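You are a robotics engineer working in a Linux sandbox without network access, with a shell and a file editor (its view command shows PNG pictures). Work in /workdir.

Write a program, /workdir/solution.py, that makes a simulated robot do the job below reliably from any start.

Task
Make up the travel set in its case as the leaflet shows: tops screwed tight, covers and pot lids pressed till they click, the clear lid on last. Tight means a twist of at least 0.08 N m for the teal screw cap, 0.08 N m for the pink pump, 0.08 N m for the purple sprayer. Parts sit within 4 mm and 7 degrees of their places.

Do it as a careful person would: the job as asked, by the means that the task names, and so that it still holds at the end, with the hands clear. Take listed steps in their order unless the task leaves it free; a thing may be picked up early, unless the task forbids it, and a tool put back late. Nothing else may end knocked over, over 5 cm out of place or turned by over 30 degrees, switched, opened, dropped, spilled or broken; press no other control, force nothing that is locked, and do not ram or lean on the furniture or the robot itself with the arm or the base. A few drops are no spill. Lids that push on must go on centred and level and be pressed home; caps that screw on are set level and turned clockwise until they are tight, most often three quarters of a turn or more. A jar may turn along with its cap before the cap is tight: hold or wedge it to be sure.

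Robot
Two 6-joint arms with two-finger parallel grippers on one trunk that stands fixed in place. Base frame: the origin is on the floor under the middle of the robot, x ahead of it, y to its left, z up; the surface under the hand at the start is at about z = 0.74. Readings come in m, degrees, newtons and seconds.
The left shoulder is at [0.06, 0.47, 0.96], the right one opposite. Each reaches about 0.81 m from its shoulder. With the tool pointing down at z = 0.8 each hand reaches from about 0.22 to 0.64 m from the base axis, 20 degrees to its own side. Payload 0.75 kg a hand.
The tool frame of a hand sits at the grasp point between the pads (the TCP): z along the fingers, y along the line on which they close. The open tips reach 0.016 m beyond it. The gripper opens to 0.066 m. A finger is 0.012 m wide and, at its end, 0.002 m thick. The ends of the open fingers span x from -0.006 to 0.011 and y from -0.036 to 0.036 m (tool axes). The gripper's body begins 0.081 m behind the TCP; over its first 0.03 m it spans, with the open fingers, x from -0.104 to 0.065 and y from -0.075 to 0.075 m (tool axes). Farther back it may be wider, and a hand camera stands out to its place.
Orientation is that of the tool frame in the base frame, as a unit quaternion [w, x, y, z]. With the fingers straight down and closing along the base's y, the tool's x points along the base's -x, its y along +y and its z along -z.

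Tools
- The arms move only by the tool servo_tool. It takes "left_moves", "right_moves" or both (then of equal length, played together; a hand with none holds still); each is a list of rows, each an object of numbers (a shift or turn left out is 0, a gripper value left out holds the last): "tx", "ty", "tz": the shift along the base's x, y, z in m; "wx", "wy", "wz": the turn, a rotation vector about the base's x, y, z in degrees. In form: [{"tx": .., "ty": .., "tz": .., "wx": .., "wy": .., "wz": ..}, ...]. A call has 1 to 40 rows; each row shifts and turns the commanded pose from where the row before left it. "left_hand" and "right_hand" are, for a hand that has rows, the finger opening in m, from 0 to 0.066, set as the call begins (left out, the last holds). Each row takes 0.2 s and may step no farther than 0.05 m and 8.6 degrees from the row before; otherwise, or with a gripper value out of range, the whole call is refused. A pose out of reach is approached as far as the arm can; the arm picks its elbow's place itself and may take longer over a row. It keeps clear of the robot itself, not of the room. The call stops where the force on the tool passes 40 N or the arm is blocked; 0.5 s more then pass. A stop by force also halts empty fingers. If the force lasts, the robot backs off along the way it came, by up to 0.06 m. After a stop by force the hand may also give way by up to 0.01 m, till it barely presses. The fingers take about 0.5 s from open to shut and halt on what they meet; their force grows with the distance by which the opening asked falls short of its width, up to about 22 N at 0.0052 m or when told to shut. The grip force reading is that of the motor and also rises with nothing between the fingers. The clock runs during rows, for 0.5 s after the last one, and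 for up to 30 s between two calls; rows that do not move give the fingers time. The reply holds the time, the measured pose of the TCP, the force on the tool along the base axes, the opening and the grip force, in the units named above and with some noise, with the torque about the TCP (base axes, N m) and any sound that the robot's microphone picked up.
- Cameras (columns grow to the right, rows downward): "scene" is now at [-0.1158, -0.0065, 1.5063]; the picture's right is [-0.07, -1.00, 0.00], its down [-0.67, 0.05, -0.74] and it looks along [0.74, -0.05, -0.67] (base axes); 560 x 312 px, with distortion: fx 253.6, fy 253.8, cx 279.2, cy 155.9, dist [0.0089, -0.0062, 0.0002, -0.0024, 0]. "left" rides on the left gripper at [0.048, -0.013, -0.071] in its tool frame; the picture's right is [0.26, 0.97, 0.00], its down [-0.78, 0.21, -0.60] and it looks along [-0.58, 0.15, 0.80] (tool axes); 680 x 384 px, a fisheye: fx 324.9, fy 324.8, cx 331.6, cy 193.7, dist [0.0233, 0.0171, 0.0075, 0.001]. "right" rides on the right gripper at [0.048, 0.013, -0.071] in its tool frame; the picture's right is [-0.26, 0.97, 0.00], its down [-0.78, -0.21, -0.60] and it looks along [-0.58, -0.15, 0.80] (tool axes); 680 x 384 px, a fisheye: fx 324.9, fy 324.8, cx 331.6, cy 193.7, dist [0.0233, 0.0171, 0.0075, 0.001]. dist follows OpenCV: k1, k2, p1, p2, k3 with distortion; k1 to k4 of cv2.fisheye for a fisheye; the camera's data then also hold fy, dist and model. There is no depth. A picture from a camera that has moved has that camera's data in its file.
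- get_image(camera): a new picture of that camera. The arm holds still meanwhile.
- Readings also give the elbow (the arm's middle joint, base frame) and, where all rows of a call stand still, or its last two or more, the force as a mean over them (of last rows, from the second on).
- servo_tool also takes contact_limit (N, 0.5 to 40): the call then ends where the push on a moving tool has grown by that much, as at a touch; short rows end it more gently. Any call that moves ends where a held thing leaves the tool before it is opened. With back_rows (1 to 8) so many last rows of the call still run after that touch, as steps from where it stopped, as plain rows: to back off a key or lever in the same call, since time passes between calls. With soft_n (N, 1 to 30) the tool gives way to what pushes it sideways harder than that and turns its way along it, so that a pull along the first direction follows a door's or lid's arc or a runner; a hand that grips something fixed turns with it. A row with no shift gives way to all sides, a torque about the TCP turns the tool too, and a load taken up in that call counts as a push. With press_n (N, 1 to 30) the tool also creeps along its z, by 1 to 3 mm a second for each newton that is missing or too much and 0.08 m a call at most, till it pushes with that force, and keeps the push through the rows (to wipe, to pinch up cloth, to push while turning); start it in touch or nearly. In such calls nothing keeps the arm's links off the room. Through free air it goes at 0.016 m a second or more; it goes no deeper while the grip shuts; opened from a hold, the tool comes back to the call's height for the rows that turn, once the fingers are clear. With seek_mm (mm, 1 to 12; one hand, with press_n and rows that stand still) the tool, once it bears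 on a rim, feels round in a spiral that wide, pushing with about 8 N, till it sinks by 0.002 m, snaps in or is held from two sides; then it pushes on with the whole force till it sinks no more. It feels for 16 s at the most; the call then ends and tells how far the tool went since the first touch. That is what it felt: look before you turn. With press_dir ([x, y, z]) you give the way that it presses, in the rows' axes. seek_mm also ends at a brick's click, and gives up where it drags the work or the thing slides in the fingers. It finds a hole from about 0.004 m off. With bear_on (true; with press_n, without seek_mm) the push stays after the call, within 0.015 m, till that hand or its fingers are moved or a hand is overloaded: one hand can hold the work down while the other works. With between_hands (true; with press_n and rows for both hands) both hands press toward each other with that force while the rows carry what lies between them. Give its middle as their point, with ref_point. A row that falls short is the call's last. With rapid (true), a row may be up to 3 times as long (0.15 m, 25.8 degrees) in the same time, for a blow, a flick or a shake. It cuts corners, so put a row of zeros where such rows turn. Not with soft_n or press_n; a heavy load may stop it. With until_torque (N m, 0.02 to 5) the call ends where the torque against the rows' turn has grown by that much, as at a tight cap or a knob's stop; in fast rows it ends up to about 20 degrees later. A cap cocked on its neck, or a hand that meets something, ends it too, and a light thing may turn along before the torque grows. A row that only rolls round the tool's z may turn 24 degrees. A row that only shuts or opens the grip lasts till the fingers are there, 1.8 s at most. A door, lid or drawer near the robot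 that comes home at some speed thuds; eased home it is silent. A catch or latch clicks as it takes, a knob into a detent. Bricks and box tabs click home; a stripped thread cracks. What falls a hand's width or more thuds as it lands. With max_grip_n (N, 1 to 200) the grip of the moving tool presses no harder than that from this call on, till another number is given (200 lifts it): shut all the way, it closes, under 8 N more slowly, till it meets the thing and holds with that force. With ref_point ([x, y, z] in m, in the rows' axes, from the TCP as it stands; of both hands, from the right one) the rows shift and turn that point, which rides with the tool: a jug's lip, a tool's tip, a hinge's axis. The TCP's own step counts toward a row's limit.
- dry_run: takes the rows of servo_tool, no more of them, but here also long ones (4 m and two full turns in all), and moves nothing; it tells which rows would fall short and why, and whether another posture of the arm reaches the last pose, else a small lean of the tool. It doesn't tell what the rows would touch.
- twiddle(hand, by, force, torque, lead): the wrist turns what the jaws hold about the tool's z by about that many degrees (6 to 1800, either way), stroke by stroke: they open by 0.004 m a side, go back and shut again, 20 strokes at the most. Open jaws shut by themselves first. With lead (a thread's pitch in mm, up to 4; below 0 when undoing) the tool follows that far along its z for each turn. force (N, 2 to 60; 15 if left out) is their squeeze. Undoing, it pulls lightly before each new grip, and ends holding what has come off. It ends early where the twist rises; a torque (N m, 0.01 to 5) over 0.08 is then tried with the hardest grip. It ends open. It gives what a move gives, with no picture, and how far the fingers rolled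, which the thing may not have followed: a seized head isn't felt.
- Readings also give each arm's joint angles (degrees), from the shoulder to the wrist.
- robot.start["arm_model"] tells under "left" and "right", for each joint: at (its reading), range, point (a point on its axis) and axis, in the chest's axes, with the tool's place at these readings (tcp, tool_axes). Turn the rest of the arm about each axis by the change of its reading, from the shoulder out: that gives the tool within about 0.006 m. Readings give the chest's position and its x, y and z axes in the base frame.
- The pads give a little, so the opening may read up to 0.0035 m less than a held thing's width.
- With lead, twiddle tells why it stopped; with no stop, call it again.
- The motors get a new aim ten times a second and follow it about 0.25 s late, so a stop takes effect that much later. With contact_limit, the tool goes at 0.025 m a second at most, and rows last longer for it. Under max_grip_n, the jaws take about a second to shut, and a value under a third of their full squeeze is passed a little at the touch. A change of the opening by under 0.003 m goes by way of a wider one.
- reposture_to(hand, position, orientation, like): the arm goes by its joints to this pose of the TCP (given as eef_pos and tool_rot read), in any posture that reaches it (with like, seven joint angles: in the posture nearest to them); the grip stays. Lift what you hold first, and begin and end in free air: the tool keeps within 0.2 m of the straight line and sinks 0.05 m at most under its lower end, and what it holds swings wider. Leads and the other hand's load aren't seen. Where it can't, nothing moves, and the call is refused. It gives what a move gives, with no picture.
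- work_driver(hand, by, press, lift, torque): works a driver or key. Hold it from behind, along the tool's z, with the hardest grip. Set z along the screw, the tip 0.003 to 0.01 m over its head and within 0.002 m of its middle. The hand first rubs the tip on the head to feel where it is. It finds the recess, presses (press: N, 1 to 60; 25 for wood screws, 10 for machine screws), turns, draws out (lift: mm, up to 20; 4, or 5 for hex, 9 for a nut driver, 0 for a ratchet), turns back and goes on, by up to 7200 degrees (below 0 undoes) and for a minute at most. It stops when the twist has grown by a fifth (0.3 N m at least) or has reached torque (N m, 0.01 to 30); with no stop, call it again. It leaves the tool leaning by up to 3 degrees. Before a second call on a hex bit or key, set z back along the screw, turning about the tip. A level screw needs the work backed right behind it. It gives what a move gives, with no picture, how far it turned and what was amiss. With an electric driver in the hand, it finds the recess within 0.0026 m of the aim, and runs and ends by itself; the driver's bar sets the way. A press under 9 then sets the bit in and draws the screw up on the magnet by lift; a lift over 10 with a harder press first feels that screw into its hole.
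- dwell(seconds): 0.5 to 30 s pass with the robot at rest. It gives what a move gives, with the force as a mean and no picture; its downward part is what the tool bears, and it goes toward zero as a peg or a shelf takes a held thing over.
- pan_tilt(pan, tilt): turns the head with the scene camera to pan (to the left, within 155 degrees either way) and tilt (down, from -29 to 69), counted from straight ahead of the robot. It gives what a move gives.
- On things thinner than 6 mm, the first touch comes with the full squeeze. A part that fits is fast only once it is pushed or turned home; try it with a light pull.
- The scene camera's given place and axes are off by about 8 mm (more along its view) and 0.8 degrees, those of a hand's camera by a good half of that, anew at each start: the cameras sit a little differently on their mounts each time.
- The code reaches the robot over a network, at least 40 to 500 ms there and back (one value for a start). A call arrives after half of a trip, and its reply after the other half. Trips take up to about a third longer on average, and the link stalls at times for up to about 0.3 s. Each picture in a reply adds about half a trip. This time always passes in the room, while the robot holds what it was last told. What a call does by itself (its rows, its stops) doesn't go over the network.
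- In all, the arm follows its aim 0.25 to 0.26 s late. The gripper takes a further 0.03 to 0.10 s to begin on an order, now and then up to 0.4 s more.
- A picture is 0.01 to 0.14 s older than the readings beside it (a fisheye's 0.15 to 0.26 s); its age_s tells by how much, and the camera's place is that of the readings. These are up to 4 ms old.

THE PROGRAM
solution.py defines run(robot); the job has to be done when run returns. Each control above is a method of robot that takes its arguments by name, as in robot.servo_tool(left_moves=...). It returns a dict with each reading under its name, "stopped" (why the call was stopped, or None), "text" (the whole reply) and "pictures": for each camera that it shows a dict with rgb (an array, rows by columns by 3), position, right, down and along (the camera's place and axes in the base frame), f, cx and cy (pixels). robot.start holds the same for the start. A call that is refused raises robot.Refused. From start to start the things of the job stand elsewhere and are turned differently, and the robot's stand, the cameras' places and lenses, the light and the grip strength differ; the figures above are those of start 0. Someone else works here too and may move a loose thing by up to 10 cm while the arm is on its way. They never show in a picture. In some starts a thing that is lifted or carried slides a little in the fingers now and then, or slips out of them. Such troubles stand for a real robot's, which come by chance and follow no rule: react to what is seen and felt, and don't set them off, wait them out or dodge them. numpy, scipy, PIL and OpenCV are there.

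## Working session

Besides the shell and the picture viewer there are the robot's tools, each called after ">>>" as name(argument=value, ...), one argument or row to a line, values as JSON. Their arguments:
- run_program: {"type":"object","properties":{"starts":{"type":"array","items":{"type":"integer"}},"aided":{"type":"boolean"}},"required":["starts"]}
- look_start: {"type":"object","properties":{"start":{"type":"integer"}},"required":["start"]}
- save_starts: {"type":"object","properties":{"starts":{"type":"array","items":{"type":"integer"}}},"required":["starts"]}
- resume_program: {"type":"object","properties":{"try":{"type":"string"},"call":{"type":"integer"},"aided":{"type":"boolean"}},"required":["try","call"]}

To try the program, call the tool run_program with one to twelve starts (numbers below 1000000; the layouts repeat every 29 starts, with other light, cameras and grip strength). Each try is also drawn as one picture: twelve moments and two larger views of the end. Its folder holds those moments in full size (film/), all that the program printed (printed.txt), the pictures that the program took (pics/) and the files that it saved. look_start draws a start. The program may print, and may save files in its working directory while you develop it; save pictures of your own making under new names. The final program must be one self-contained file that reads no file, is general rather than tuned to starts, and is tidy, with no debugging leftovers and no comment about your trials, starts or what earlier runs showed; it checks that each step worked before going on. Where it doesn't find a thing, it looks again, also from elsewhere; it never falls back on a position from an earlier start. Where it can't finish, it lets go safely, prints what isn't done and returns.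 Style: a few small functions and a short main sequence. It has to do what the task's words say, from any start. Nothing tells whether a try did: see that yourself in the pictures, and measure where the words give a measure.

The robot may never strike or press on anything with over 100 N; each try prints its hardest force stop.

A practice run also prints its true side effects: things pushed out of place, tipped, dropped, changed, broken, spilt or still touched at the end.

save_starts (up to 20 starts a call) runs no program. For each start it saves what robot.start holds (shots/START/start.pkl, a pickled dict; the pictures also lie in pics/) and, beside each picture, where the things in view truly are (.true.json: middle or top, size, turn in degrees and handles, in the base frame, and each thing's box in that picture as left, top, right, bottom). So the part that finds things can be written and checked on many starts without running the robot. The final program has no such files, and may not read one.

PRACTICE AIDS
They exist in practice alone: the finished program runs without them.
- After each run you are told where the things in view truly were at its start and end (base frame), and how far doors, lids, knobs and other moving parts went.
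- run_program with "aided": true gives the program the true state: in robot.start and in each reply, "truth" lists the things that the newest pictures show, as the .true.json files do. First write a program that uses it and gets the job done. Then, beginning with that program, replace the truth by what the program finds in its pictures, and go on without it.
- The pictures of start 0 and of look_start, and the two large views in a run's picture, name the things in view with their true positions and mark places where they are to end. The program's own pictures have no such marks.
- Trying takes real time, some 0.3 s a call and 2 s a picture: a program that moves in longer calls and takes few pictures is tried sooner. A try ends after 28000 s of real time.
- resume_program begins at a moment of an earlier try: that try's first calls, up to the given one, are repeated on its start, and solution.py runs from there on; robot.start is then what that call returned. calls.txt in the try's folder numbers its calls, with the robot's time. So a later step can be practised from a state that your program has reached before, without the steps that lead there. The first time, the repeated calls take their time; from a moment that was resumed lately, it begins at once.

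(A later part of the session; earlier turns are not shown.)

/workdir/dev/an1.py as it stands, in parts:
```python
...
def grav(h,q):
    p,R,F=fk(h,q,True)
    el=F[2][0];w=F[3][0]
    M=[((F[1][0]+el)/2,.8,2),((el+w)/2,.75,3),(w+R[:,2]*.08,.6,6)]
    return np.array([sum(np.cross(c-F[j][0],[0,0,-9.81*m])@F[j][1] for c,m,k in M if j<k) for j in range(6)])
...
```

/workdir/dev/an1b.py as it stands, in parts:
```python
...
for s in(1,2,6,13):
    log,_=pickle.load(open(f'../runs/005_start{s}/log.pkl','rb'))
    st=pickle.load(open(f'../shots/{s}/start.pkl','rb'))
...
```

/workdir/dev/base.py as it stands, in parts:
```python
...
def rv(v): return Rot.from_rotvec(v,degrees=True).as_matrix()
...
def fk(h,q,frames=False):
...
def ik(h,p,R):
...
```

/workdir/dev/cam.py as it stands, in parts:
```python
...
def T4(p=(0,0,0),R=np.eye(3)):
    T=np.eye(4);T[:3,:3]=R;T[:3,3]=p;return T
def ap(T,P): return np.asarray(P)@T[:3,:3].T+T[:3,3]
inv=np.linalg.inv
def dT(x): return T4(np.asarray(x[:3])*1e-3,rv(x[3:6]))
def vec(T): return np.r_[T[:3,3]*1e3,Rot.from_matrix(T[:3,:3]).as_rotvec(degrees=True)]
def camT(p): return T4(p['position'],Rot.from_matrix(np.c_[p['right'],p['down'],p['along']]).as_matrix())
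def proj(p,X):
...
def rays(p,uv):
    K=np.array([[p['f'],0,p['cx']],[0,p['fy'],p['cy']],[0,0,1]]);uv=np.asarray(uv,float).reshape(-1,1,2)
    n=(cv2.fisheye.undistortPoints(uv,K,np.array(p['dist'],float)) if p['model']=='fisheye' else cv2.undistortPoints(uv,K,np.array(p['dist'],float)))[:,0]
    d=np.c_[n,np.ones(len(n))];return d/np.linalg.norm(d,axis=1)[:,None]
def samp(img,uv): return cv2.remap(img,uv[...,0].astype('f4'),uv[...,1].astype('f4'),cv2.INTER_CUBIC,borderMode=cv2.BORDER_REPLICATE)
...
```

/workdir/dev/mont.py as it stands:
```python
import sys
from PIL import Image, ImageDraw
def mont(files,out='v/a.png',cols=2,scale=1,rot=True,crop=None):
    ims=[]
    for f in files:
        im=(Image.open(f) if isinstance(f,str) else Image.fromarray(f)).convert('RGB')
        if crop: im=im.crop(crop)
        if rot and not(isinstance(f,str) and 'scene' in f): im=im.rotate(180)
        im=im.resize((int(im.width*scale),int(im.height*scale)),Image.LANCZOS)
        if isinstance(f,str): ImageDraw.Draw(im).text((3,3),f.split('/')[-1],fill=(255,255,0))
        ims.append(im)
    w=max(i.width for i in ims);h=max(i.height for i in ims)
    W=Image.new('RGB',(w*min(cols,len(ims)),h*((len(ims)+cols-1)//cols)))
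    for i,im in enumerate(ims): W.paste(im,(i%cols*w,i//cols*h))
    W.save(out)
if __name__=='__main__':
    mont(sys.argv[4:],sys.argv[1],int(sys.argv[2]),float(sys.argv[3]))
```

View /workdir/v/a.png

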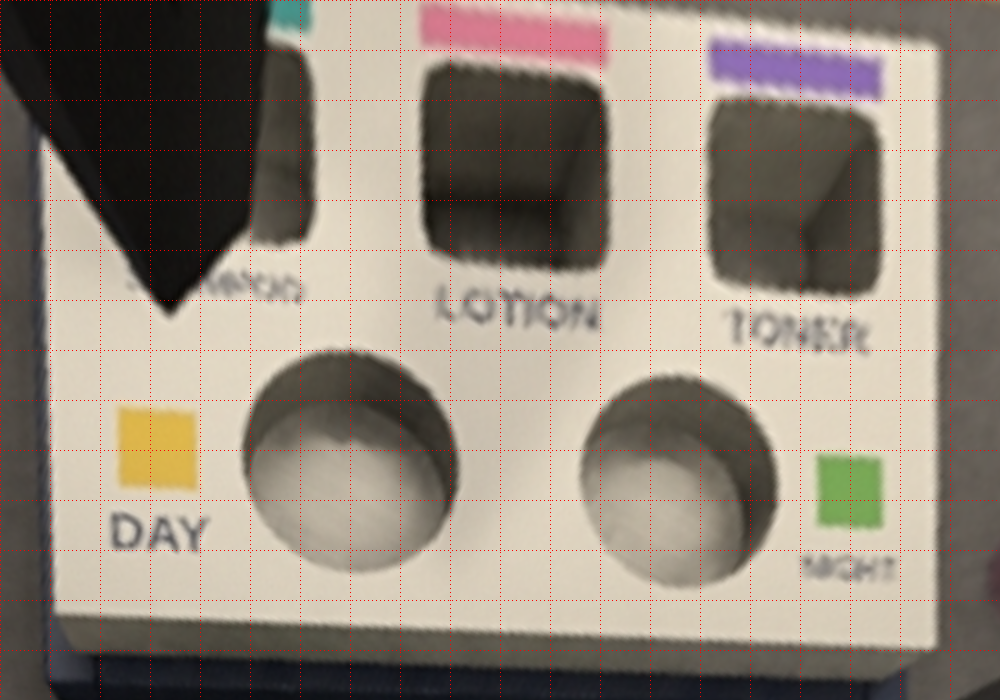

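View /workdir/v/b.png

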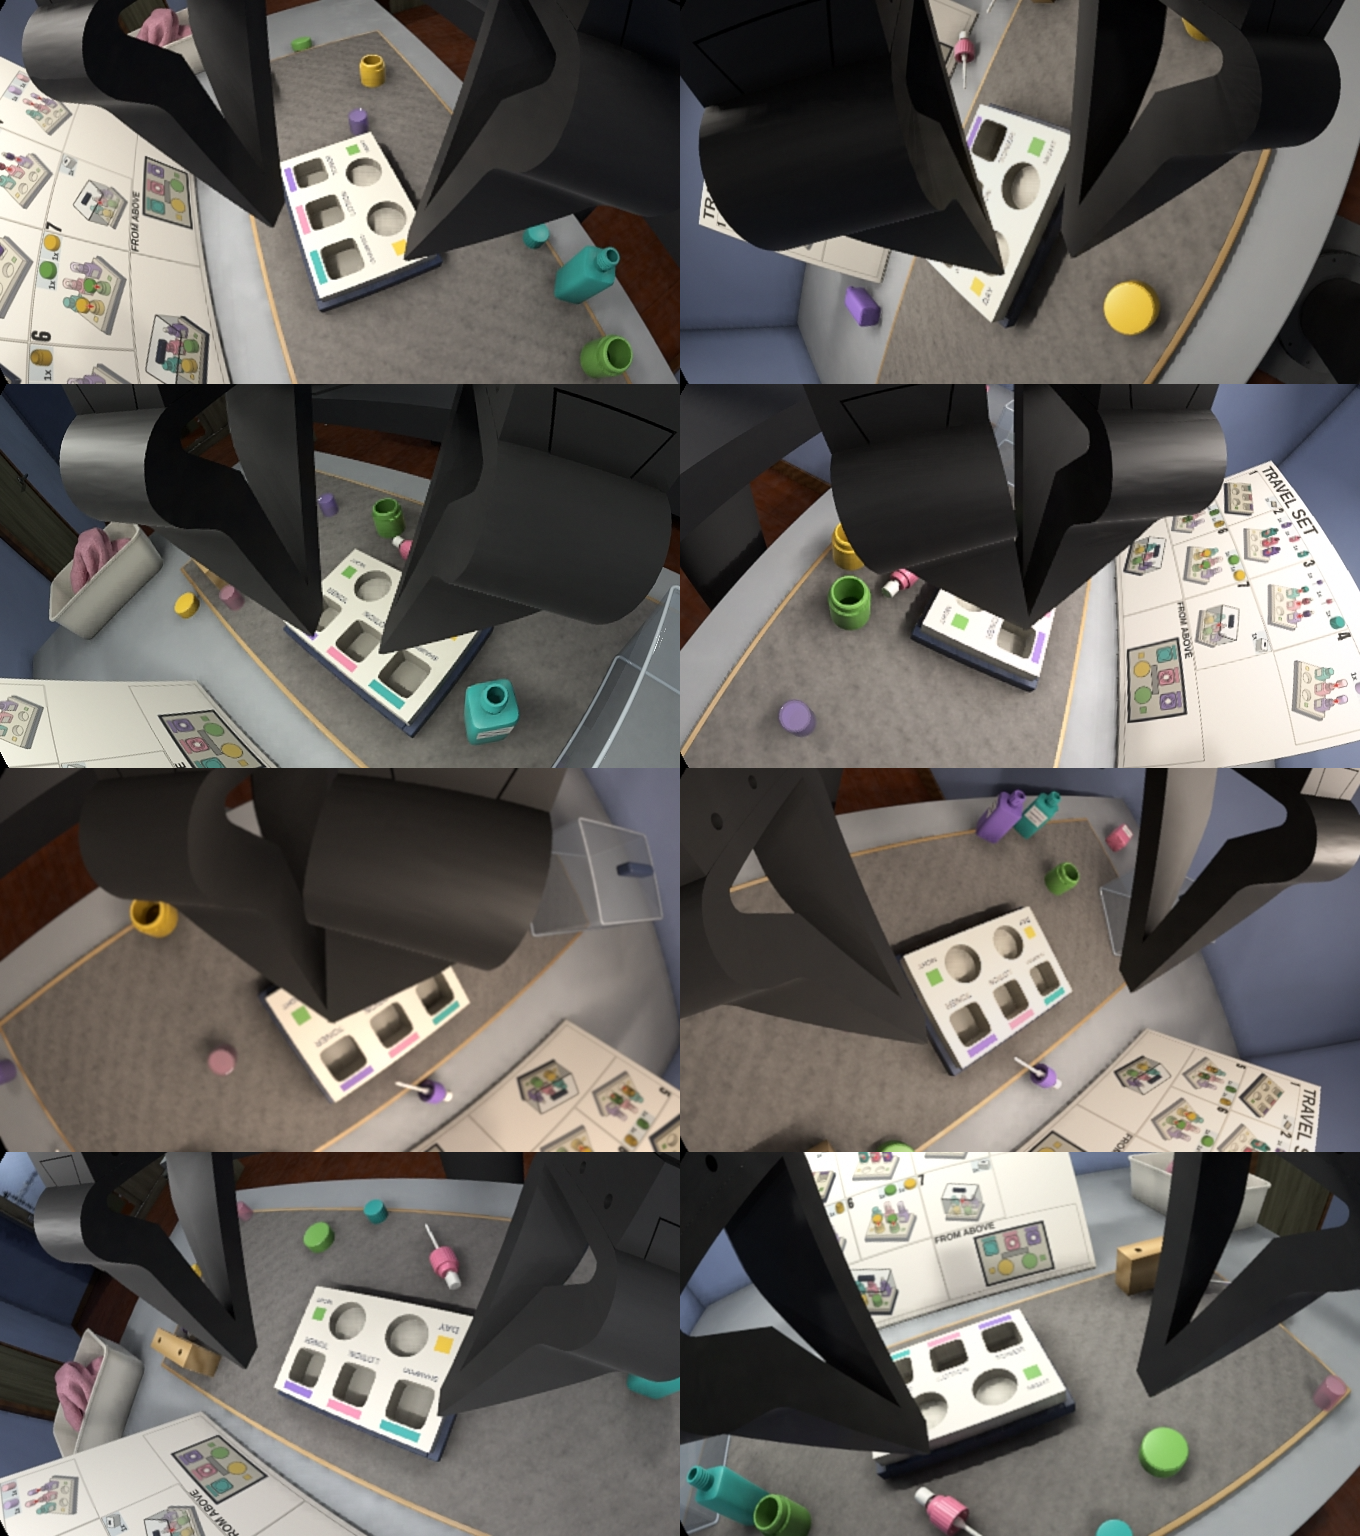

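```bash
cd /workdir/dev && cat > an2.py <<'E'
from cam import *
from mont import mont
def grid(im,sc,x0=0,y0=0,st=50):
    im=cv2.resize(im,None,fx=sc,fy=sc,interpolation=cv2.INTER_CUBIC)
    for x in range(0,700,st):
        for y in range(0,400,st):
            cv2.drawMarker(im,(int((x-x0+.5)*sc),int((y-y0+.5)*sc)),(255,0,0),cv2.MARKER_CROSS,7)
            cv2.putText(im,str(y),(0,int((y-y0)*sc)),0,.45,(255,255,0))
        cv2.putText(im,str(x),(int((x-x0)*sc),12),0,.45,(255,255,0))
    return im
if __name__=='__main__':
    log,_=pickle.load(open(f'../runs/005_start1/log.pkl','rb'));l=[e for e in log if 'pic' in e and e['h']=='left']
    print({k:v for k,v in l[0]['pic'].items() if k!='rgb'},[e['w'] for e in l[:5]])
    for s in(1,2,6,13):
      log,_=pickle.load(open(f'../runs/005_start{s}/log.pkl','rb'))
      for h in('left','right'):
        e=[e for e in log if 'pic' in e and e['h']==h][0];print(vec(inv(T4(e['p'],e['R']))@camT(e['pic'])),e['pic']['f'],e['pic']['cx'],e['pic']['cy'])
    g=lambda a:(255*(a/255.)**.55).astype('u1')
    mont([grid(g(l[i]['pic']['rgb']),2) for i in(0,2)],'../v/a.png',1,rot=False)
E
python3 an2.py
```

```text
{'position': array([0.52, 0.22, 1.01]), 'right': array([ 1.  ,  0.02, -0.01]), 'down': array([ 0.02, -0.71,  0.7 ]), 'along': array([ 0.01, -0.7 , -0.71]), 'f': 324.9, 'cx': 331.6, 'cy': 193.7, 'fy': 324.8, 'dist': array([0.02, 0.02, 0.01, 0.  ]), 'model': 'fisheye', 'age_s': 0.2} [0.066, 0.04, 0.0199, 0.0002, 0.0658]
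[ 48.1  -13.88 -70.58 -31.34 -23.93  72.48] 324.9 331.6 193.7
[ 47.67  12.55 -70.23 -25.71 -33.37 100.77] 324.9 331.6 193.7
[ 48.69 -13.46 -70.38 -31.14 -24.    72.55] 324.9 331.6 193.7
[ 47.53  12.49 -69.83 -25.78 -33.41 100.91] 324.9 331.6 193.7
[ 48.36 -13.51 -70.35 -31.21 -24.06  72.43] 324.9 331.6 193.7
[ 47.65  12.21 -70.08 -25.7  -33.41 100.78] 324.9 331.6 193.7
[ 49.08 -12.61 -70.96 -31.22 -24.    72.38] 324.9 331.6 193.7
[ 47.84  12.56 -70.11 -25.63 -33.31 100.69] 324.9 331.6 193.7
```

View /workdir/v/a.png

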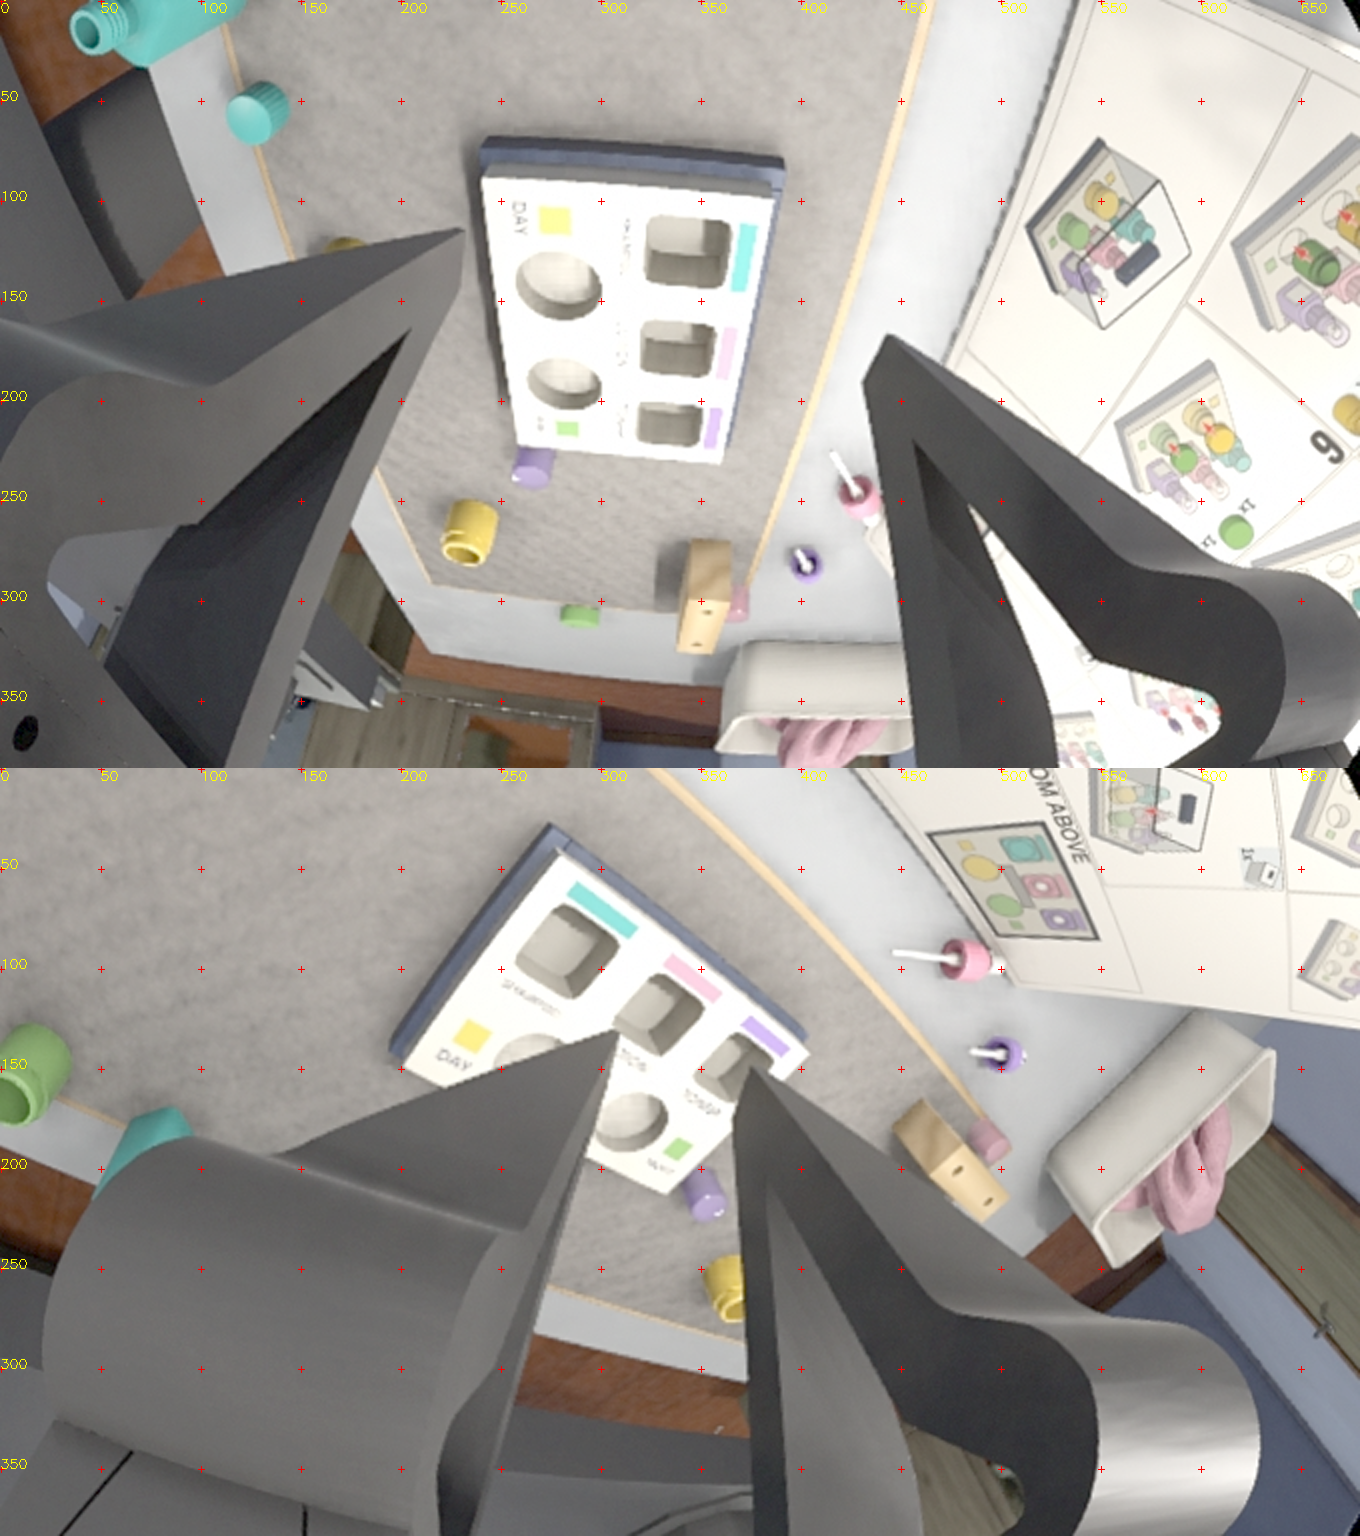

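```bash
cd /workdir/dev && cat >> cam.py <<'E'
def measure(feat,uv,n,reach,signed=True):
    """offset along n of the strongest fall of feat (inside -> outside)"""
    s=np.arange(-reach-2,reach+2.01,.5);t=n[:,::-1]*[1,-1]
    pr=sum(samp(feat,uv[:,None]+n[:,None]*s[:,None]+k*t[:,None]) for k in(-1,0,1))/3
    g=-ndi.gaussian_filter1d(pr,1.4,axis=1,order=1)*2
    if g.ndim==3:g=np.linalg.norm(g,axis=2)
    pk=(g[:,1:-1]>=g[:,:-2])&(g[:,1:-1]>g[:,2:])
    sc=np.where(pk,g[:,1:-1],0)*np.exp(-.5*(s[1:-1]/reach)**2)*(abs(s[1:-1])<=reach)
    i=sc.argmax(1)+1;r=np.arange(len(uv));a,b,c=g[r,i-1],g[r,i],g[r,i+1]
    return s[i]+.25*(a-c)/np.minimum(a-2*b+c,-1e-6),np.where(sc.max(1)>0,b,0)
def rrect(cx,cy,a,b,r,step=2.):
    """ccw outline samples (mm) and tangents"""
    P=[];D=[]
    for k,(sx,sy) in enumerate([(1,1),(-1,1),(-1,-1),(1,-1)]):
        c=np.array([cx+sx*(a-r),cy+sy*(b-r)]);m=int(round(r*np.pi/2/step))
        for t in (k+(np.arange(m)+.5)/max(m,1))*np.pi/2: P.append(c+r*np.array([np.cos(t),np.sin(t)]));D.append([-np.sin(t),np.cos(t)])
        t=(k+1)*np.pi/2;d=np.array([-np.sin(t),np.cos(t)]);L=2*((a if k%2==0 else b)-r);m=int(round(L/step))
        for u in (np.arange(m)+.5)/max(m,1): P.append(c+r*np.array([np.cos(t),np.sin(t)])+d*L*u);D.append(d)
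    return np.array(P),np.array(D)
E
cat > an3.py <<'E'
from cam import *
from mont import mont
log,_=pickle.load(open(f'../runs/005_start1/log.pkl','rb'));l=[e for e in log if 'pic' in e and e['h']=='left']
p=l[0]['pic']
uv=np.array([[241,88],[386,91],[360,231],[258,221]])
P=np.array([[-.06,.087,0],[.06,.087,0],[.06,-.087,0],[-.06,-.087,0]])
T0=inv(camT(p))@T4([.495,.018,.78])
r=least_squares(lambda x:(proj(p,ap(T0@dT(x),P))-uv).ravel(),np.zeros(6));print(r.x,r.fun)
T=T0@dT(r.x)
X,Y=np.mgrid[.07:-.07:-.0002,.1:-.1:-.0002]
im=samp(p['rgb'],proj(p,ap(T,np.stack([X,Y,0*X],-1))))
im[::50,::4]=im[::4,::50]=(255,0,0)
mont([im],'../v/a.png',rot=False)
M=inv(T4(l[0]['p'],l[0]['R']))@camT(p)
obs={'A':[(-1,66,231,114),(1,66,443,167),(-1,20,308,131),(1,20,374,149)],'B':[(-1,66,230,141),(1,66,432,191),(-1,20,307,158),(1,20,366,175)],'D':[(-1,66,105,193),(1,66,560,275),(-1,20,262,230),(1,20,465,268)],'in':[(-1,66,205,165),(1,66,457,220),(1,20,382,203)],'hole':[(-1,66,99,261),(1,66,547,329),(1,20,442,318)]}
for k,o in obs.items():
    r=least_squares(lambda x:np.concatenate([proj(p,ap(inv(M),np.array([x[0],x[3]+s*(w/2+x[1]),x[2]])*1e-3))-[u,v] for s,w,u,v in o]),np.zeros(4));print(k,r.x,r.fun)
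def onplane(uv,y):
    d=rays(p,uv)@M[:3,:3].T;return (M[:3,3]+d*((y*1e-3-M[1,3])/d[:,1])[:,None])*1e3
y0=r.x[3]
print(onplane([(457,384),(445,290),(570,281),(600,285),(625,296),(640,320),(640,350),(628,384)],33+y0))
print(onplane([(115,384),(180,246)],-33+y0))
E
python3 an3.py
```

```text
[  2.29  -0.22 -11.46  -0.38  -1.08  -2.33] [-0.41 -2.42 -0.68  2.24  0.55 -1.73  0.67  1.9 ]
A [ 7.09  0.05 13.47  0.35] [-0.81  1.42 -0.25 -1.45  0.28  1.03  0.84 -1.17]
B [-0.86 -0.77 11.47  0.81] [-0.05  2.4   1.08 -2.22 -0.79  1.59 -0.01 -2.01]
D [ 17.86   5.37 -39.79   0.07] [ 0.16  1.12  0.49  2.52 -0.29 -0.28 -0.07 -2.97]
in [ 1.48  1.38 -5.4   0.69] [-0.16  0.78  0.21 -0.99 -0.02  0.09]
hole [ 12.43   2.91 -46.9   -0.6 ] [ 0.27 -0.92  0.01 -3.53 -0.26  3.96]
[[-14.66  32.4  -46.18]
 [ -9.97  32.4  -21.86]
 [ 22.58  32.4  -45.14]
 [ 26.69  32.4  -49.4 ]
 [ 29.04  32.4  -53.36]
 [ 28.99  32.4  -57.35]
 [ 26.82  32.4  -60.55]
 [ 22.99  32.4  -63.42]]
[[ -3.43 -33.6  -57.92]
 [ -7.69 -33.6  -24.28]]
```

View /workdir/v/a.png

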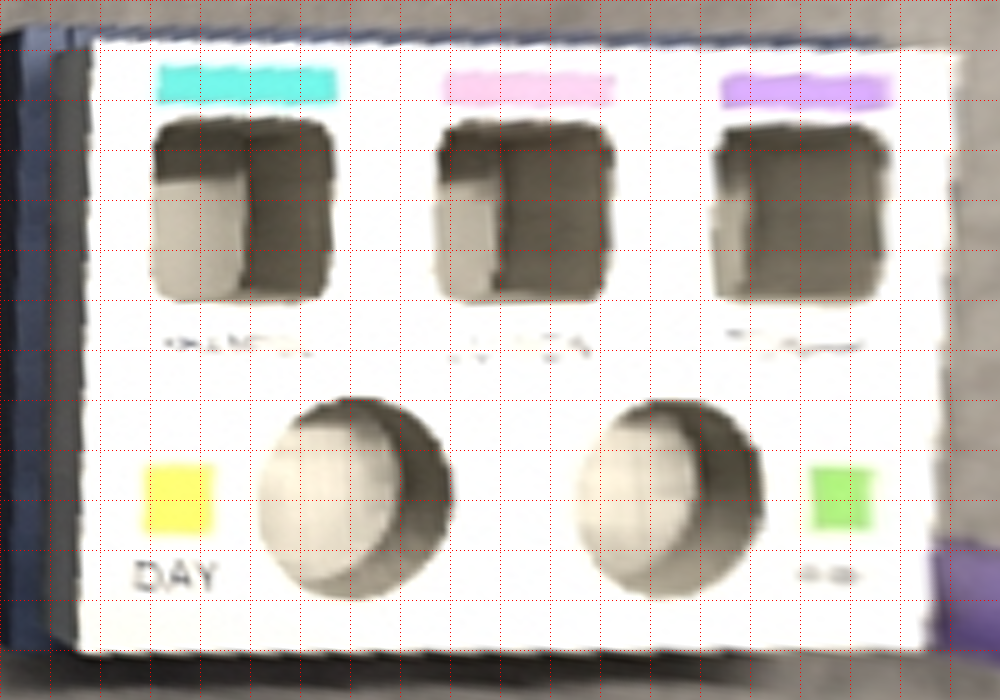

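```bash
cd /workdir/dev && cat > an4.py <<'E'
from cam import *
from mont import mont
G0=np.array([60,87,28,56,18.5,-30,32,20.5,53,3.5,18,66,7,  -40,0,151,376,0])
def case_model(g):
    out=[]
    def add(cx,cy,a,b,a0,b0,r):
        P,D=rrect(0,0,a0,b0,r,3.);out.append((P*[a/a0,b/b0]+[cx,cy],D))
    add(0,0,g[0],g[1],60,87,0);n0=len(out[0][0])
    for y in(-g[3],0,g[3]):add(g[2],y,g[4],g[4],18.5,18.5,6)
    for s in(-1,1):add(g[5],s*g[6],g[7],g[7],20.5,20.5,20.5)
    for y in(-g[3],0,g[3]):add(g[8],y,g[9],g[10],3.5,18,0)
    for s in(-1,1):add(g[5],s*g[11],g[12],g[12],7,7,0)
    P=np.concatenate([o[0] for o in out]);D=np.concatenate([o[1] for o in out]);N=D[:,::-1]*[1,-1];N[n0:]*=-1
    return np.c_[P,0*P[:,0]]*1e-3,np.c_[D,0*P[:,0]],np.c_[N,0*P[:,0]]
def board_model(g):
    P,D=rrect(0,0,151,376,0,10.);P=P*[g[15]/151,g[16]/376]+g[13:15];N=-D[:,::-1]*[1,-1]
    return np.c_[P,0*P[:,0]-32+g[17]]*1e-3,np.c_[D,0*P[:,0]],np.c_[N,0*P[:,0]]
def pn(p,T,P,D,N):
    uv=proj(p,ap(T,P));t=proj(p,ap(T,P+D*1e-4))-uv;n=t[:,::-1]*[1,-1];n/=np.linalg.norm(n,axis=1)[:,None]
    n*=np.sign(((proj(p,ap(T,P+N*1e-4))-uv)*n).sum(1))[:,None];return uv,n
def fmask(p,M,w,grow=16):
    m=np.zeros(p['rgb'].shape[:2],'u1')
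    for s in(-1,1):
        wedge=[(7,0,16),(7,2,16),(-2,0,16),(-17,0,-55),(-17,25,-55),(18,0,-40),(18,26,-40)]
        kn=[(19+10*np.cos(a),y,-55+10*np.sin(a)) for a in np.linspace(0,6.28,12) for y in(0,28)]
        for V in(wedge,kn):
            V=np.array(V,float);V=np.concatenate([(V[:,None]*t+V[None]*(1-t)).reshape(-1,3) for t in(0,.25,.5)]);V[:,1]=s*(V[:,1]+w*500)
            cv2.fillConvexPoly(m,cv2.convexHull(proj(p,ap(inv(M),V*1e-3)).astype('i4')),1)
    return cv2.dilate(m,cv2.getStructuringElement(cv2.MORPH_ELLIPSE,(2*grow+1,)*2))
def vis(m,uv):
    i=np.round(uv).astype(int);ok=(i[:,0]>4)&(i[:,1]>4)&(i[:,0]<m.shape[1]-5)&(i[:,1]<m.shape[0]-5)&(np.hypot(i[:,0]-331,i[:,1]-193)<355)
    ok[ok]=m[i[ok,1],i[ok,0]]==0;return ok
def coarse(p,T,feat,m):
    P,D,N=[a[::2] for a in case_model(G0)];f=cv2.GaussianBlur(feat,(0,0),2.5);gy,gx=np.gradient(f);k=(m==0)/(np.hypot(gx,gy)+5);gx*=k;gy*=k
    uv,n=pn(p,T,P,D,N);c=uv.mean(0);S=np.mgrid[-60:61:3,-60:61:3].reshape(2,-1).T;best=(-1,)
    for a in(-6,-3,0,3,6):
        for sc in(.92,.96,1,1.04,1.08):
            u=(uv-c)@rv([0,0,a])[:2,:2].T*sc+c;I=np.round(u).astype(int)[None]+S[:,None];x=I[...,0].clip(0,679);y=I[...,1].clip(0,383)
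            v=-(gx[y,x]*n[:,0]+gy[y,x]*n[:,1]).mean(1);j=v.argmax()
            if v[j]>best[0]:best=(v[j],u+S[j])
    x=least_squares(lambda x:np.r_[(proj(p,ap(dT(x)@T,P))-best[1]).ravel()*.1,x*[.1,.1,.1,.3,.3,.3]],np.zeros(6)).x
    return dT(x)@T
def track(p,T,m):
    rgb=p['rgb'].astype('f4');feat=rgb.min(2);tan=rgb[...,0]-rgb[...,2]
    T=coarse(p,T,feat,m)
    for reach,rb in((5,0),(3,0),(2,8),(2,4),(1.5,2)):
        O=[]
        for mod,f,r,th in((case_model,feat,reach,5),(board_model,tan,rb,4)):
            P,D,N=mod(G0);uv,n=pn(p,T,P,D,N);i=np.where(vis(m,uv)&(ap(T,P)[:,2]>.02)&(np.linalg.norm(ap(T,P),axis=1)<.42))[0]
            if not r or not len(i):O.append((i[:0],P[:0],uv[:0],n[:0]));continue
            o,s=measure(f,uv[i],n[i],r);k=s>th;O.append((i[k],P[i][k],(uv[i]+n[i]*o[:,None])[k],n[i][k]))
        P,u,n=[np.concatenate([o[j] for o in O]) for j in(1,2,3)]
        r=least_squares(lambda x:((proj(p,ap(dT(x)@T,P))-u)*n).sum(1),np.zeros(6),loss='cauchy',f_scale=reach/4);T=dT(r.x)@T
    return T,O,r.fun
if __name__=='__main__':
    out={}
    for s,cy in((1,.018),(2,.018),(6,.068),(13,.018)):
        log,_=pickle.load(open(f'../runs/005_start{s}/log.pkl','rb'))
        for i,e in enumerate(log):
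            e['dq']=e['qc']-log[i-1]['qc']
            if 'pic' not in e:continue
            p=e['pic'];M=inv(T4(e['p'],e['R']))@camT(p);C=T4([.495,cy,.78])
            T,O,f=track(p,inv(camT(p))@C,fmask(p,M,e['w']))
            e.update(T=T,O=O,C=C,M=M,med=np.median(abs(f)));e['pic']={k:v for k,v in p.items() if k!='rgb'};out.setdefault((s,e['h']),[]).append(e)
        print(s,np.array([e['med'] for e in log if 'med' in e])[::3])
    pickle.dump(out,open('tr.pkl','wb'))
E
time python3 an4.py
cat > an5.py <<'E'
from an4 import *
from scipy.sparse import lil_matrix
D=pickle.load(open('tr.pkl','rb'))
for key,l in D.items():
    l=[e for e in l[:8]+l[20:] if e['med']<.6 and len(e['O'][0][0])>250]
    def res1(x,y,e):
        g=G0+x[:18];p=dict(e['pic']);p['f']+=x[18];p['fy']+=x[18]+x[19];p['cx']+=x[20];p['cy']+=x[21];p['dist']=p['dist']+[x[22]/100,0,0,0]
        if tuple(g) not in cache: cache[tuple(g)]=(case_model(g)[0],board_model(g)[0])
        return np.concatenate([((proj(p,ap(dT(y)@e['T'],P[o[0]]))-o[2])*o[3]).sum(1)+b for P,o,b in zip(cache[tuple(g)],e['O'],(y[6],x[23]))])
    x=np.zeros(24);Y=np.zeros((len(l),7));cache={}
    for it in range(8):
        n=24+Y.size;H=np.zeros((n,n));b=np.zeros(n);R=[]
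        for k,e in enumerate(l):
            z=np.r_[x,Y[k]];r=res1(x,Y[k],e);J=np.array([(res1((z+d)[:24],(z+d)[24:],e)-r)/.01 for d in np.eye(31)*.01]).T;w=1/(1+(r/.3)**2)
            i=np.r_[:24,24+7*k:31+7*k];H[np.ix_(i,i)]+=J.T@(J*w[:,None]);b[i]+=J.T@(w*r);R.append(r)
        H+=np.eye(n)*1e-3;H[3,3]+=1e6;d=-np.linalg.solve(H,b);x+=d[:24];Y+=d[24:].reshape(-1,7)
    print(key,len(l),G0+x[:18],x[18:],'bias',Y[:,6].mean().round(2),Y[:,6].std().round(2),np.median(abs(np.concatenate(R))).round(3))
E
time python3 an5.py
```

```text
1 [0.48 0.33 0.47 0.3  0.26 0.25 0.28 0.29 0.29 0.34 0.38 0.31 0.14 0.32 0.53 0.49 0.45 0.49 0.32 0.34 0.36 0.45 0.26]
2 [0.33 0.27 0.42 0.26 0.28 0.27 0.3  0.29 0.29 0.31 0.37 0.3  0.1  0.29 0.52 0.56 0.48 0.51 0.32 0.34 0.32 0.43 0.25]
6 [0.49 0.35 0.35 0.39 0.41 0.4  0.4  0.33 0.44 0.25 0.31 0.53 0.22 0.32 0.37 0.35 0.32 0.37 0.3  0.4  0.39 0.19 0.4 ]
13 [0.37 0.31 0.42 0.26 0.26 0.27 0.26 0.26 0.34 0.31 0.32 0.32 0.11 0.34 0.54 0.55 0.52 0.56 0.36 0.36 0.41 0.48 0.28]
(1, 'left') 21 [ 59.12  86.07  26.9   56.    18.02 -29.07  32.    20.17  51.15   3.72  17.81  67.16   6.98 -40.06   0.2  150.01 375.52  -0.6 ] [ 1.18 -0.07 -0.85  0.04 -0.15  0.98] bias 0.14 0.09 0.108
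(1, 'right') 20 [ 59.12  86.07  26.92  56.    18.01 -29.04  32.    20.17  51.24   3.71  17.85  67.18   6.97 -40.05  -7.42 149.85 367.57  -0.66] [ 1.11 -0.03 -1.31 -0.26 -0.09  0.89] bias 0.14 0.05 0.109
(2, 'left') 21 [ 59.17  86.13  26.9   56.    18.   -29.06  32.01  20.13  51.18   3.68  17.77  67.2    6.91 -40.11   0.36 149.91 375.38  -0.59] [ 1.27 -0.03 -1.1  -0.19 -0.17  0.82] bias -0.0 0.05 0.111
(2, 'right') 20 [ 59.16  86.12  26.93  56.    18.   -29.06  32.01  20.15  51.19   3.69  17.78  67.17   6.95 -40.11  -7.57 149.77 366.85  -0.42] [ 1.06 -0.03 -1.24  0.16 -0.07  0.85] bias 0.11 0.07 0.111
(6, 'left') 21 [ 59.25  86.15  26.91  56.    17.93 -29.09  32.01  20.13  51.33   3.42  17.66  67.16   7.03 -40.05   0.1  150.37 376.38  -0.67] [ 0.9   0.   -1.38 -0.23 -0.16  1.3 ] bias 0.24 0.07 0.109
(6, 'right') 21 [ 59.09  86.04  26.93  56.    18.04 -29.03  32.03  20.2   51.34   3.63  17.87  67.23   7.08 -40.03  -6.2  150.11 368.71  -0.66] [ 1.16  0.13 -0.39  0.12 -0.04  1.17] bias 0.27 0.08 0.117
(13, 'left') 21 [ 59.2   86.14  26.84  56.    17.95 -29.07  32.    20.13  51.17   3.67  17.79  67.18   6.93 -40.1    0.35 150.02 375.83  -0.67] [ 1.39 -0.1  -0.99  0.08 -0.22  0.93] bias 0.06 0.05 0.108
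(13, 'right') 20 [ 59.14  86.1   26.93  56.    18.02 -29.04  32.01  20.19  51.25   3.68  17.84  67.22   6.97 -40.08  -7.46 149.93 366.89  -0.63] [ 1.14 -0.02 -0.91 -0.18 -0.09  0.99] bias 0.2 0.07 0.106
real	1m1.585s
user	1m0.574s
sys	0m1.130s

real	0m10.345s
user	0m10.448s
sys	0m0.074s
```

```bash
cd /workdir/dev && sed -i 's/^G0=.*/G0=np.array([59.05,86.05,26.92,56,18.05,-29.05,32,20.2,51.2,3.7,17.8,67.2,7,  -40,0,150,375,-.3])/' an4.py && python3 - <<'E'
s=open('an4.py').read()
s=s.replace("r=least_squares(lambda x:((proj(p,ap(dT(x)@T,P))-u)*n).sum(1),np.zeros(6),","k=(np.arange(len(P))>=len(O[0][0]))*1;r=least_squares(lambda x:np.r_[((proj(p,ap(dT(x)@T,P))-u)*n).sum(1)+x[6+k],x[6:]*.3],np.zeros(8),")
s=s.replace("p=e['pic'];M=","p=e['pic'];p['f']+=1.1;p['fy']+=1.1;p['cx']-=1;M=")
open('an4.py','w').write(s)
E
python3 an4.py; cat > an6.py <<'E'
from an4 import *
from an1 import grav
D=pickle.load(open('tr.pkl','rb'))
for key,l in D.items():
    l=[e for e in l if e['med']<.2 and len(e['O'][0][0])>200]
    E=[]
    for e in l:
        e['true']=e['C']@inv(e['T']);e['read']=T4(e['p'],e['R']);e['qm']=ik(key[1],e['p'],e['R']);e['g']=grav(key[1],e['qm'])
        t=e['true']@inv(e['M']);E.append(np.r_[(t[:3,3]-e['p'])*1e3,vec(t@inv(e['read']))[3:],vec(inv(e['read'])@t)])
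    E=np.array(E);print(key,len(l),E.mean(0),E.std(0))
    if key==(1,'left'):
        for e,v in list(zip(l,E))[:24]:print(e['qm'].round(0),np.sign(e['dq']),v[:6].round(1),vec(e['M'])[:3])
    def f(x):
        r=[]
        for e in l:
            q=e['qm']+np.r_[x[:5],0]+np.r_[0,x[11:15],0]*e['g']+x[15:21]*np.sign(e['dq'])
            t=T4(*fk(key[1],q))@dT(x[5:11]);t2=e['true']@inv(l[0]['M'])
            r.append(np.r_[(t2[:3,3]-t[:3,3])*1e3,vec(t2@inv(t))[3:]*4])
        return np.ravel(r)
    r=least_squares(f,np.zeros(21),loss='soft_l1');x=r.x;print('   off',x[:5],'mount',x[5:11],'sag',x[11:15],'play',x[15:21],'res',r.fun.reshape(-1,6).std(0)/[1,1,1,4,4,4])
E
python3 an6.py
```

```text
1 [0.13 0.06 0.09 0.11 0.12 0.13 0.11 0.08 0.1  0.12 0.13 0.13 0.11 0.11 0.11 0.1  0.1  0.1  0.13 0.09 0.09 0.11 0.09]
2 [0.15 0.07 0.1  0.11 0.11 0.11 0.1  0.08 0.1  0.1  0.13 0.13 0.09 0.1  0.1  0.11 0.12 0.11 0.12 0.11 0.09 0.11 0.08]
6 [0.14 0.1  0.11 0.11 0.11 0.11 0.1  0.12 0.09 0.12 0.14 0.12 0.09 0.11 0.13 0.12 0.11 0.13 0.12 0.16 0.1  0.11 0.14]
13 [0.13 0.07 0.11 0.12 0.12 0.11 0.11 0.09 0.12 0.1  0.13 0.13 0.09 0.1  0.11 0.1  0.09 0.1  0.13 0.09 0.09 0.11 0.09]
(1, 'left') 34 [ 3.91 10.26 -3.34 -1.55  3.17  3.68  6.21 -6.04  3.79  1.73 -0.49 -4.16] [3.14 3.66 2.88 0.44 0.34 0.84 6.4  4.39 3.69 1.88 1.52 0.78]
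[ 31.  40.  52.   7.  85. -73.] [ 1.  1. -1.  1. -1. -1.] [-0.1  5.9  1.3 -1.7  3.3  2.5] [ 48.1  -13.88 -70.58]
[ 38.  41.  40.  -7.  92. -90.] [ 1.  1. -1. -1.  1. -1.] [ 1.1  7.5 -1.5 -1.5  3.1  2.3] [ 47.42 -13.45 -70.62]
[  33.   45.   37.    7.   82. -122.] [-1.  1. -1.  1. -1. -1.] [ 2.7  7.9 -1.5 -2.   3.2  2. ] [ 47.32 -13.37 -70.66]
[  62.   44.   45.  -29.   71. -167.] [ 1. -1.  1. -1. -1. -1.] [ 8.   8.7 -4.4 -1.3  3.1  3. ] [ 46.89 -11.89 -71.31]
[52. 24. 81. -1. 69. 23.] [-1. -1.  1.  1.  1.  1.] [-1.5  4.4 -0.4 -1.1  3.6  3.4] [ 48.84 -12.99 -70.14]
[ 30.  53.  30.   8.  96. -95.] [-1.  1. -1.  1.  1. -1.] [ 0.9  7.   1.4 -1.5  3.2  1.9] [ 47.77 -13.32 -70.4 ]
[ 46.  27.  81.   8.  36. 139.] [ 1. -1.  1.  1. -1.  1.] [ 8.1  5.9  0.1 -1.9  3.6  3.2] [ 47.66 -11.8  -70.96]
[ 54.  11. 102. -40.  52. -42.] [ 1. -1.  1. -1.  1. -1.] [ 2.4 13.9 -5.8 -1.4  2.8  4.5] [ 48.01 -13.73 -71.2 ]
[ 54.  11. 102. -39.  53. -42.] [ 1. -1. -1.  1.  1.  1.] [ 2.5 13.6 -5.8 -1.4  2.8  4.5] [ 47.59 -13.78 -71.14]
[ 54.  10. 102. -38.  54. -42.] [ 1. -1. -1.  1.  1.  1.] [ 2.2 13.4 -5.7 -1.3  2.9  4.5] [ 47.89 -13.54 -70.89]
[ 55.  10. 102. -38.  54. -40.] [ 1. -1. -1.  1.  1.  1.] [ 2.1 13.2 -5.6 -1.3  2.9  4.4] [ 48.04 -13.66 -70.87]
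[ 55.  10. 102. -37.  55. -40.] [ 1. -1. -1.  1.  1.  1.] [ 1.9 13.1 -5.8 -1.3  3.   4.4] [ 47.89 -13.42 -71.08]
[ 55.   9. 101. -36.  56. -39.] [ 1. -1. -1.  1.  1.  1.] [ 2.1 13.1 -6.  -1.4  3.   4.3] [ 48.02 -13.75 -71.08]
[ 56.   9. 101. -36.  56. -38.] [ 1. -1. -1.  1.  1.  1.] [ 1.7 13.  -6.  -1.3  3.   4.3] [ 47.73 -13.69 -71.05]
[ 56.   9. 101. -36.  56. -39.] [-1.  1.  1. -1. -1. -1.] [ 1.9 12.9 -6.  -1.3  3.1  4.3] [ 47.96 -13.52 -70.86]
[ 56.   9. 101. -37.  55. -39.] [-1.  1.  1. -1. -1. -1.] [ 2.2 13.1 -5.5 -1.3  3.1  4.3] [ 47.95 -13.59 -71.07]
[ 55.   9. 101. -38.  54. -40.] [-1.  1.  1. -1. -1. -1.] [ 2.1 13.3 -6.1 -1.4  3.   4.3] [ 47.91 -13.53 -71.08]
[ 55.   9. 101. -38.  54. -40.] [-1.  1.  1. -1. -1. -1.] [ 2.7 13.4 -5.7 -1.4  3.   4.3] [ 47.56 -13.62 -70.86]
[ 55.   9. 102. -40.  53. -41.] [-1.  1.  1. -1. -1. -1.] [ 2.8 13.7 -5.9 -1.4  3.   4.4] [ 47.95 -13.48 -71.2 ]
[ 54.  10. 102. -40.  52. -42.] [-1.  1.  1. -1. -1. -1.] [ 2.9 13.9 -5.7 -1.4  2.9  4.4] [ 47.52 -13.62 -71.17]
[ 68.   9. 107. -23.  49.  75.] [ 1. -1.  1.  1. -1.  1.] [ 2.5  7.8 -3.6 -0.6  3.3  4.2] [ 49.02 -12.58 -70.81]
[ 64.   9. 105. -55.  50. -54.] [-1. -1. -1. -1. -1. -1.] [ 7.  16.2 -6.1 -1.4  2.6  4.6] [ 47.44 -13.24 -71.39]
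[  69.   38.   60.  -41.   64. -144.] [ 1.  1. -1.  1.  1. -1.] [ 9.1 11.2 -5.1 -1.1  2.8  3.6] [ 47.52 -12.14 -71.1 ]
[ 55.  15. 105. -54.  42. -41.] [-1. -1.  1. -1. -1.  1.] [ 6.3 16.4 -5.7 -1.5  2.4  4.9] [ 47.58 -13.46 -71.22]
   off [-1.62 -0.08  0.68  3.38  1.26] mount [ 1.92  0.03  1.84  0.39  0.12 -1.05] sag [-0.   -0.28 -0.54  0.72] play [ 0.    0.02 -0.01 -0.02  0.01 -0.03] res [0.45 0.48 0.57 0.19 0.15 0.09]
(1, 'right') 32 [-1.7   1.22 -0.23 -2.19 -1.55  2.39 -3.57 -1.11 -0.76  0.31  0.66 -3.14] [3.05 1.94 2.01 0.25 0.19 0.43 1.78 1.3  1.45 1.06 1.23 0.4 ]
   off [ 0.59  0.9  -0.1  -2.13  0.83] mount [-3.5  -0.12 -2.94  0.69  0.05 -1.64] sag [-0.02 -0.24 -0.68 -0.35] play [-0.02 -0.    0.01  0.01  0.02  0.01] res [0.49 0.4  0.35 0.06 0.08 0.07]
(2, 'left') 34 [ 0.02 -0.67  2.84 -1.47  0.45  2.81 -0.56  2.14 -2.6  -0.13  0.   -3.41] [1.25 1.32 0.85 0.78 0.79 0.38 0.58 0.68 0.36 0.09 0.12 0.04]
   off [-0.07 -0.06  0.21  0.01  0.08] mount [-1.49  2.55 -3.11 -0.2  -0.05 -3.37] sag [ 0.01 -0.07 -0.06  0.36] play [ 0.    0.01  0.01  0.    0.   -0.01] res [0.17 0.19 0.28 0.07 0.05 0.06]
(2, 'right') 32 [ 2.14 -6.58  8.07 -0.18  2.03 -0.69  7.58  2.36 -6.25 -0.45 -0.96  0.9 ] [3.5  2.83 1.29 0.48 0.32 0.82 3.49 4.16 1.86 1.35 1.34 0.26]
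   off [-0.86  0.66  0.93  1.47  2.24] mount [ 6.78 -1.68 -6.58  0.24 -0.08 -0.71] sag [-0.03 -0.73  0.18  1.19] play [ 0.   -0.03  0.03 -0.03  0.02  0.01] res [0.33 0.42 1.06 0.19 0.18 0.15]
(6, 'left') 34 [-3.   -2.6   1.47 -2.07 -0.    1.14 -2.58 -2.03 -2.83 -0.43 -0.76 -1.99] [2.25 1.95 1.48 0.48 0.34 0.56 2.41 1.91 0.85 0.82 0.9  0.1 ]
   off [ 0.18 -0.88 -0.39  0.42 -1.47] mount [-1.02 -2.24 -1.42  0.1  -0.11 -1.93] sag [0.05 0.4  0.13 0.22] play [ 0.01 -0.   -0.01 -0.01  0.    0.  ] res [0.51 0.71 0.67 0.17 0.07 0.07]
(6, 'right') 33 [-8.56  5.37  7.97  2.9  -0.05 -0.51  2.11 -3.24 -9.39  0.79  0.26  2.  ] [2.88 1.92 1.33 0.48 0.56 0.86 5.91 6.05 2.11 1.86 1.34 0.23]
   off [ 0.76 -1.5   0.59 -0.05 -2.43] mount [ 3.31  1.37 -3.41 -0.45  0.42  2.58] sag [0.07 0.26 1.24 0.2 ] play [-0.01  0.01 -0.02  0.01 -0.01 -0.02] res [0.42 0.75 0.51 0.22 0.13 0.18]
(13, 'left') 34 [-1.09 10.6   5.48 -1.95  2.53  3.47  9.34 -6.61 -6.    1.13 -0.63 -4.17] [4.41 4.73 2.62 0.38 0.4  0.63 3.92 2.23 2.2  1.44 1.21 0.62]
   off [-1.14 -0.15 -0.38  2.7   1.06] mount [ 6.07 -3.25 -6.35  0.08 -0.09 -1.68] sag [ 0.02  0.04 -0.15  0.23] play [ 0.    0.01 -0.01  0.01 -0.01 -0.04] res [0.48 0.31 0.48 0.12 0.12 0.08]
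(13, 'right') 32 [-1.91  0.42 -2.85 -0.49 -0.01 -0.35 -7.63  0.77  0.84 -0.31  0.35  0.18] [5.37 4.   2.53 0.33 0.35 0.52 1.21 1.26 0.83 0.59 0.46 0.22]
   off [ 0.07  0.48 -0.54 -0.4   1.08] mount [-7.84  0.61  0.83 -0.02  0.25  0.4 ] sag [-0.01 -0.12  0.12  0.43] play [-0.   -0.02  0.02 -0.    0.01  0.01] res [0.24 0.22 0.4  0.08 0.05 0.07]
```

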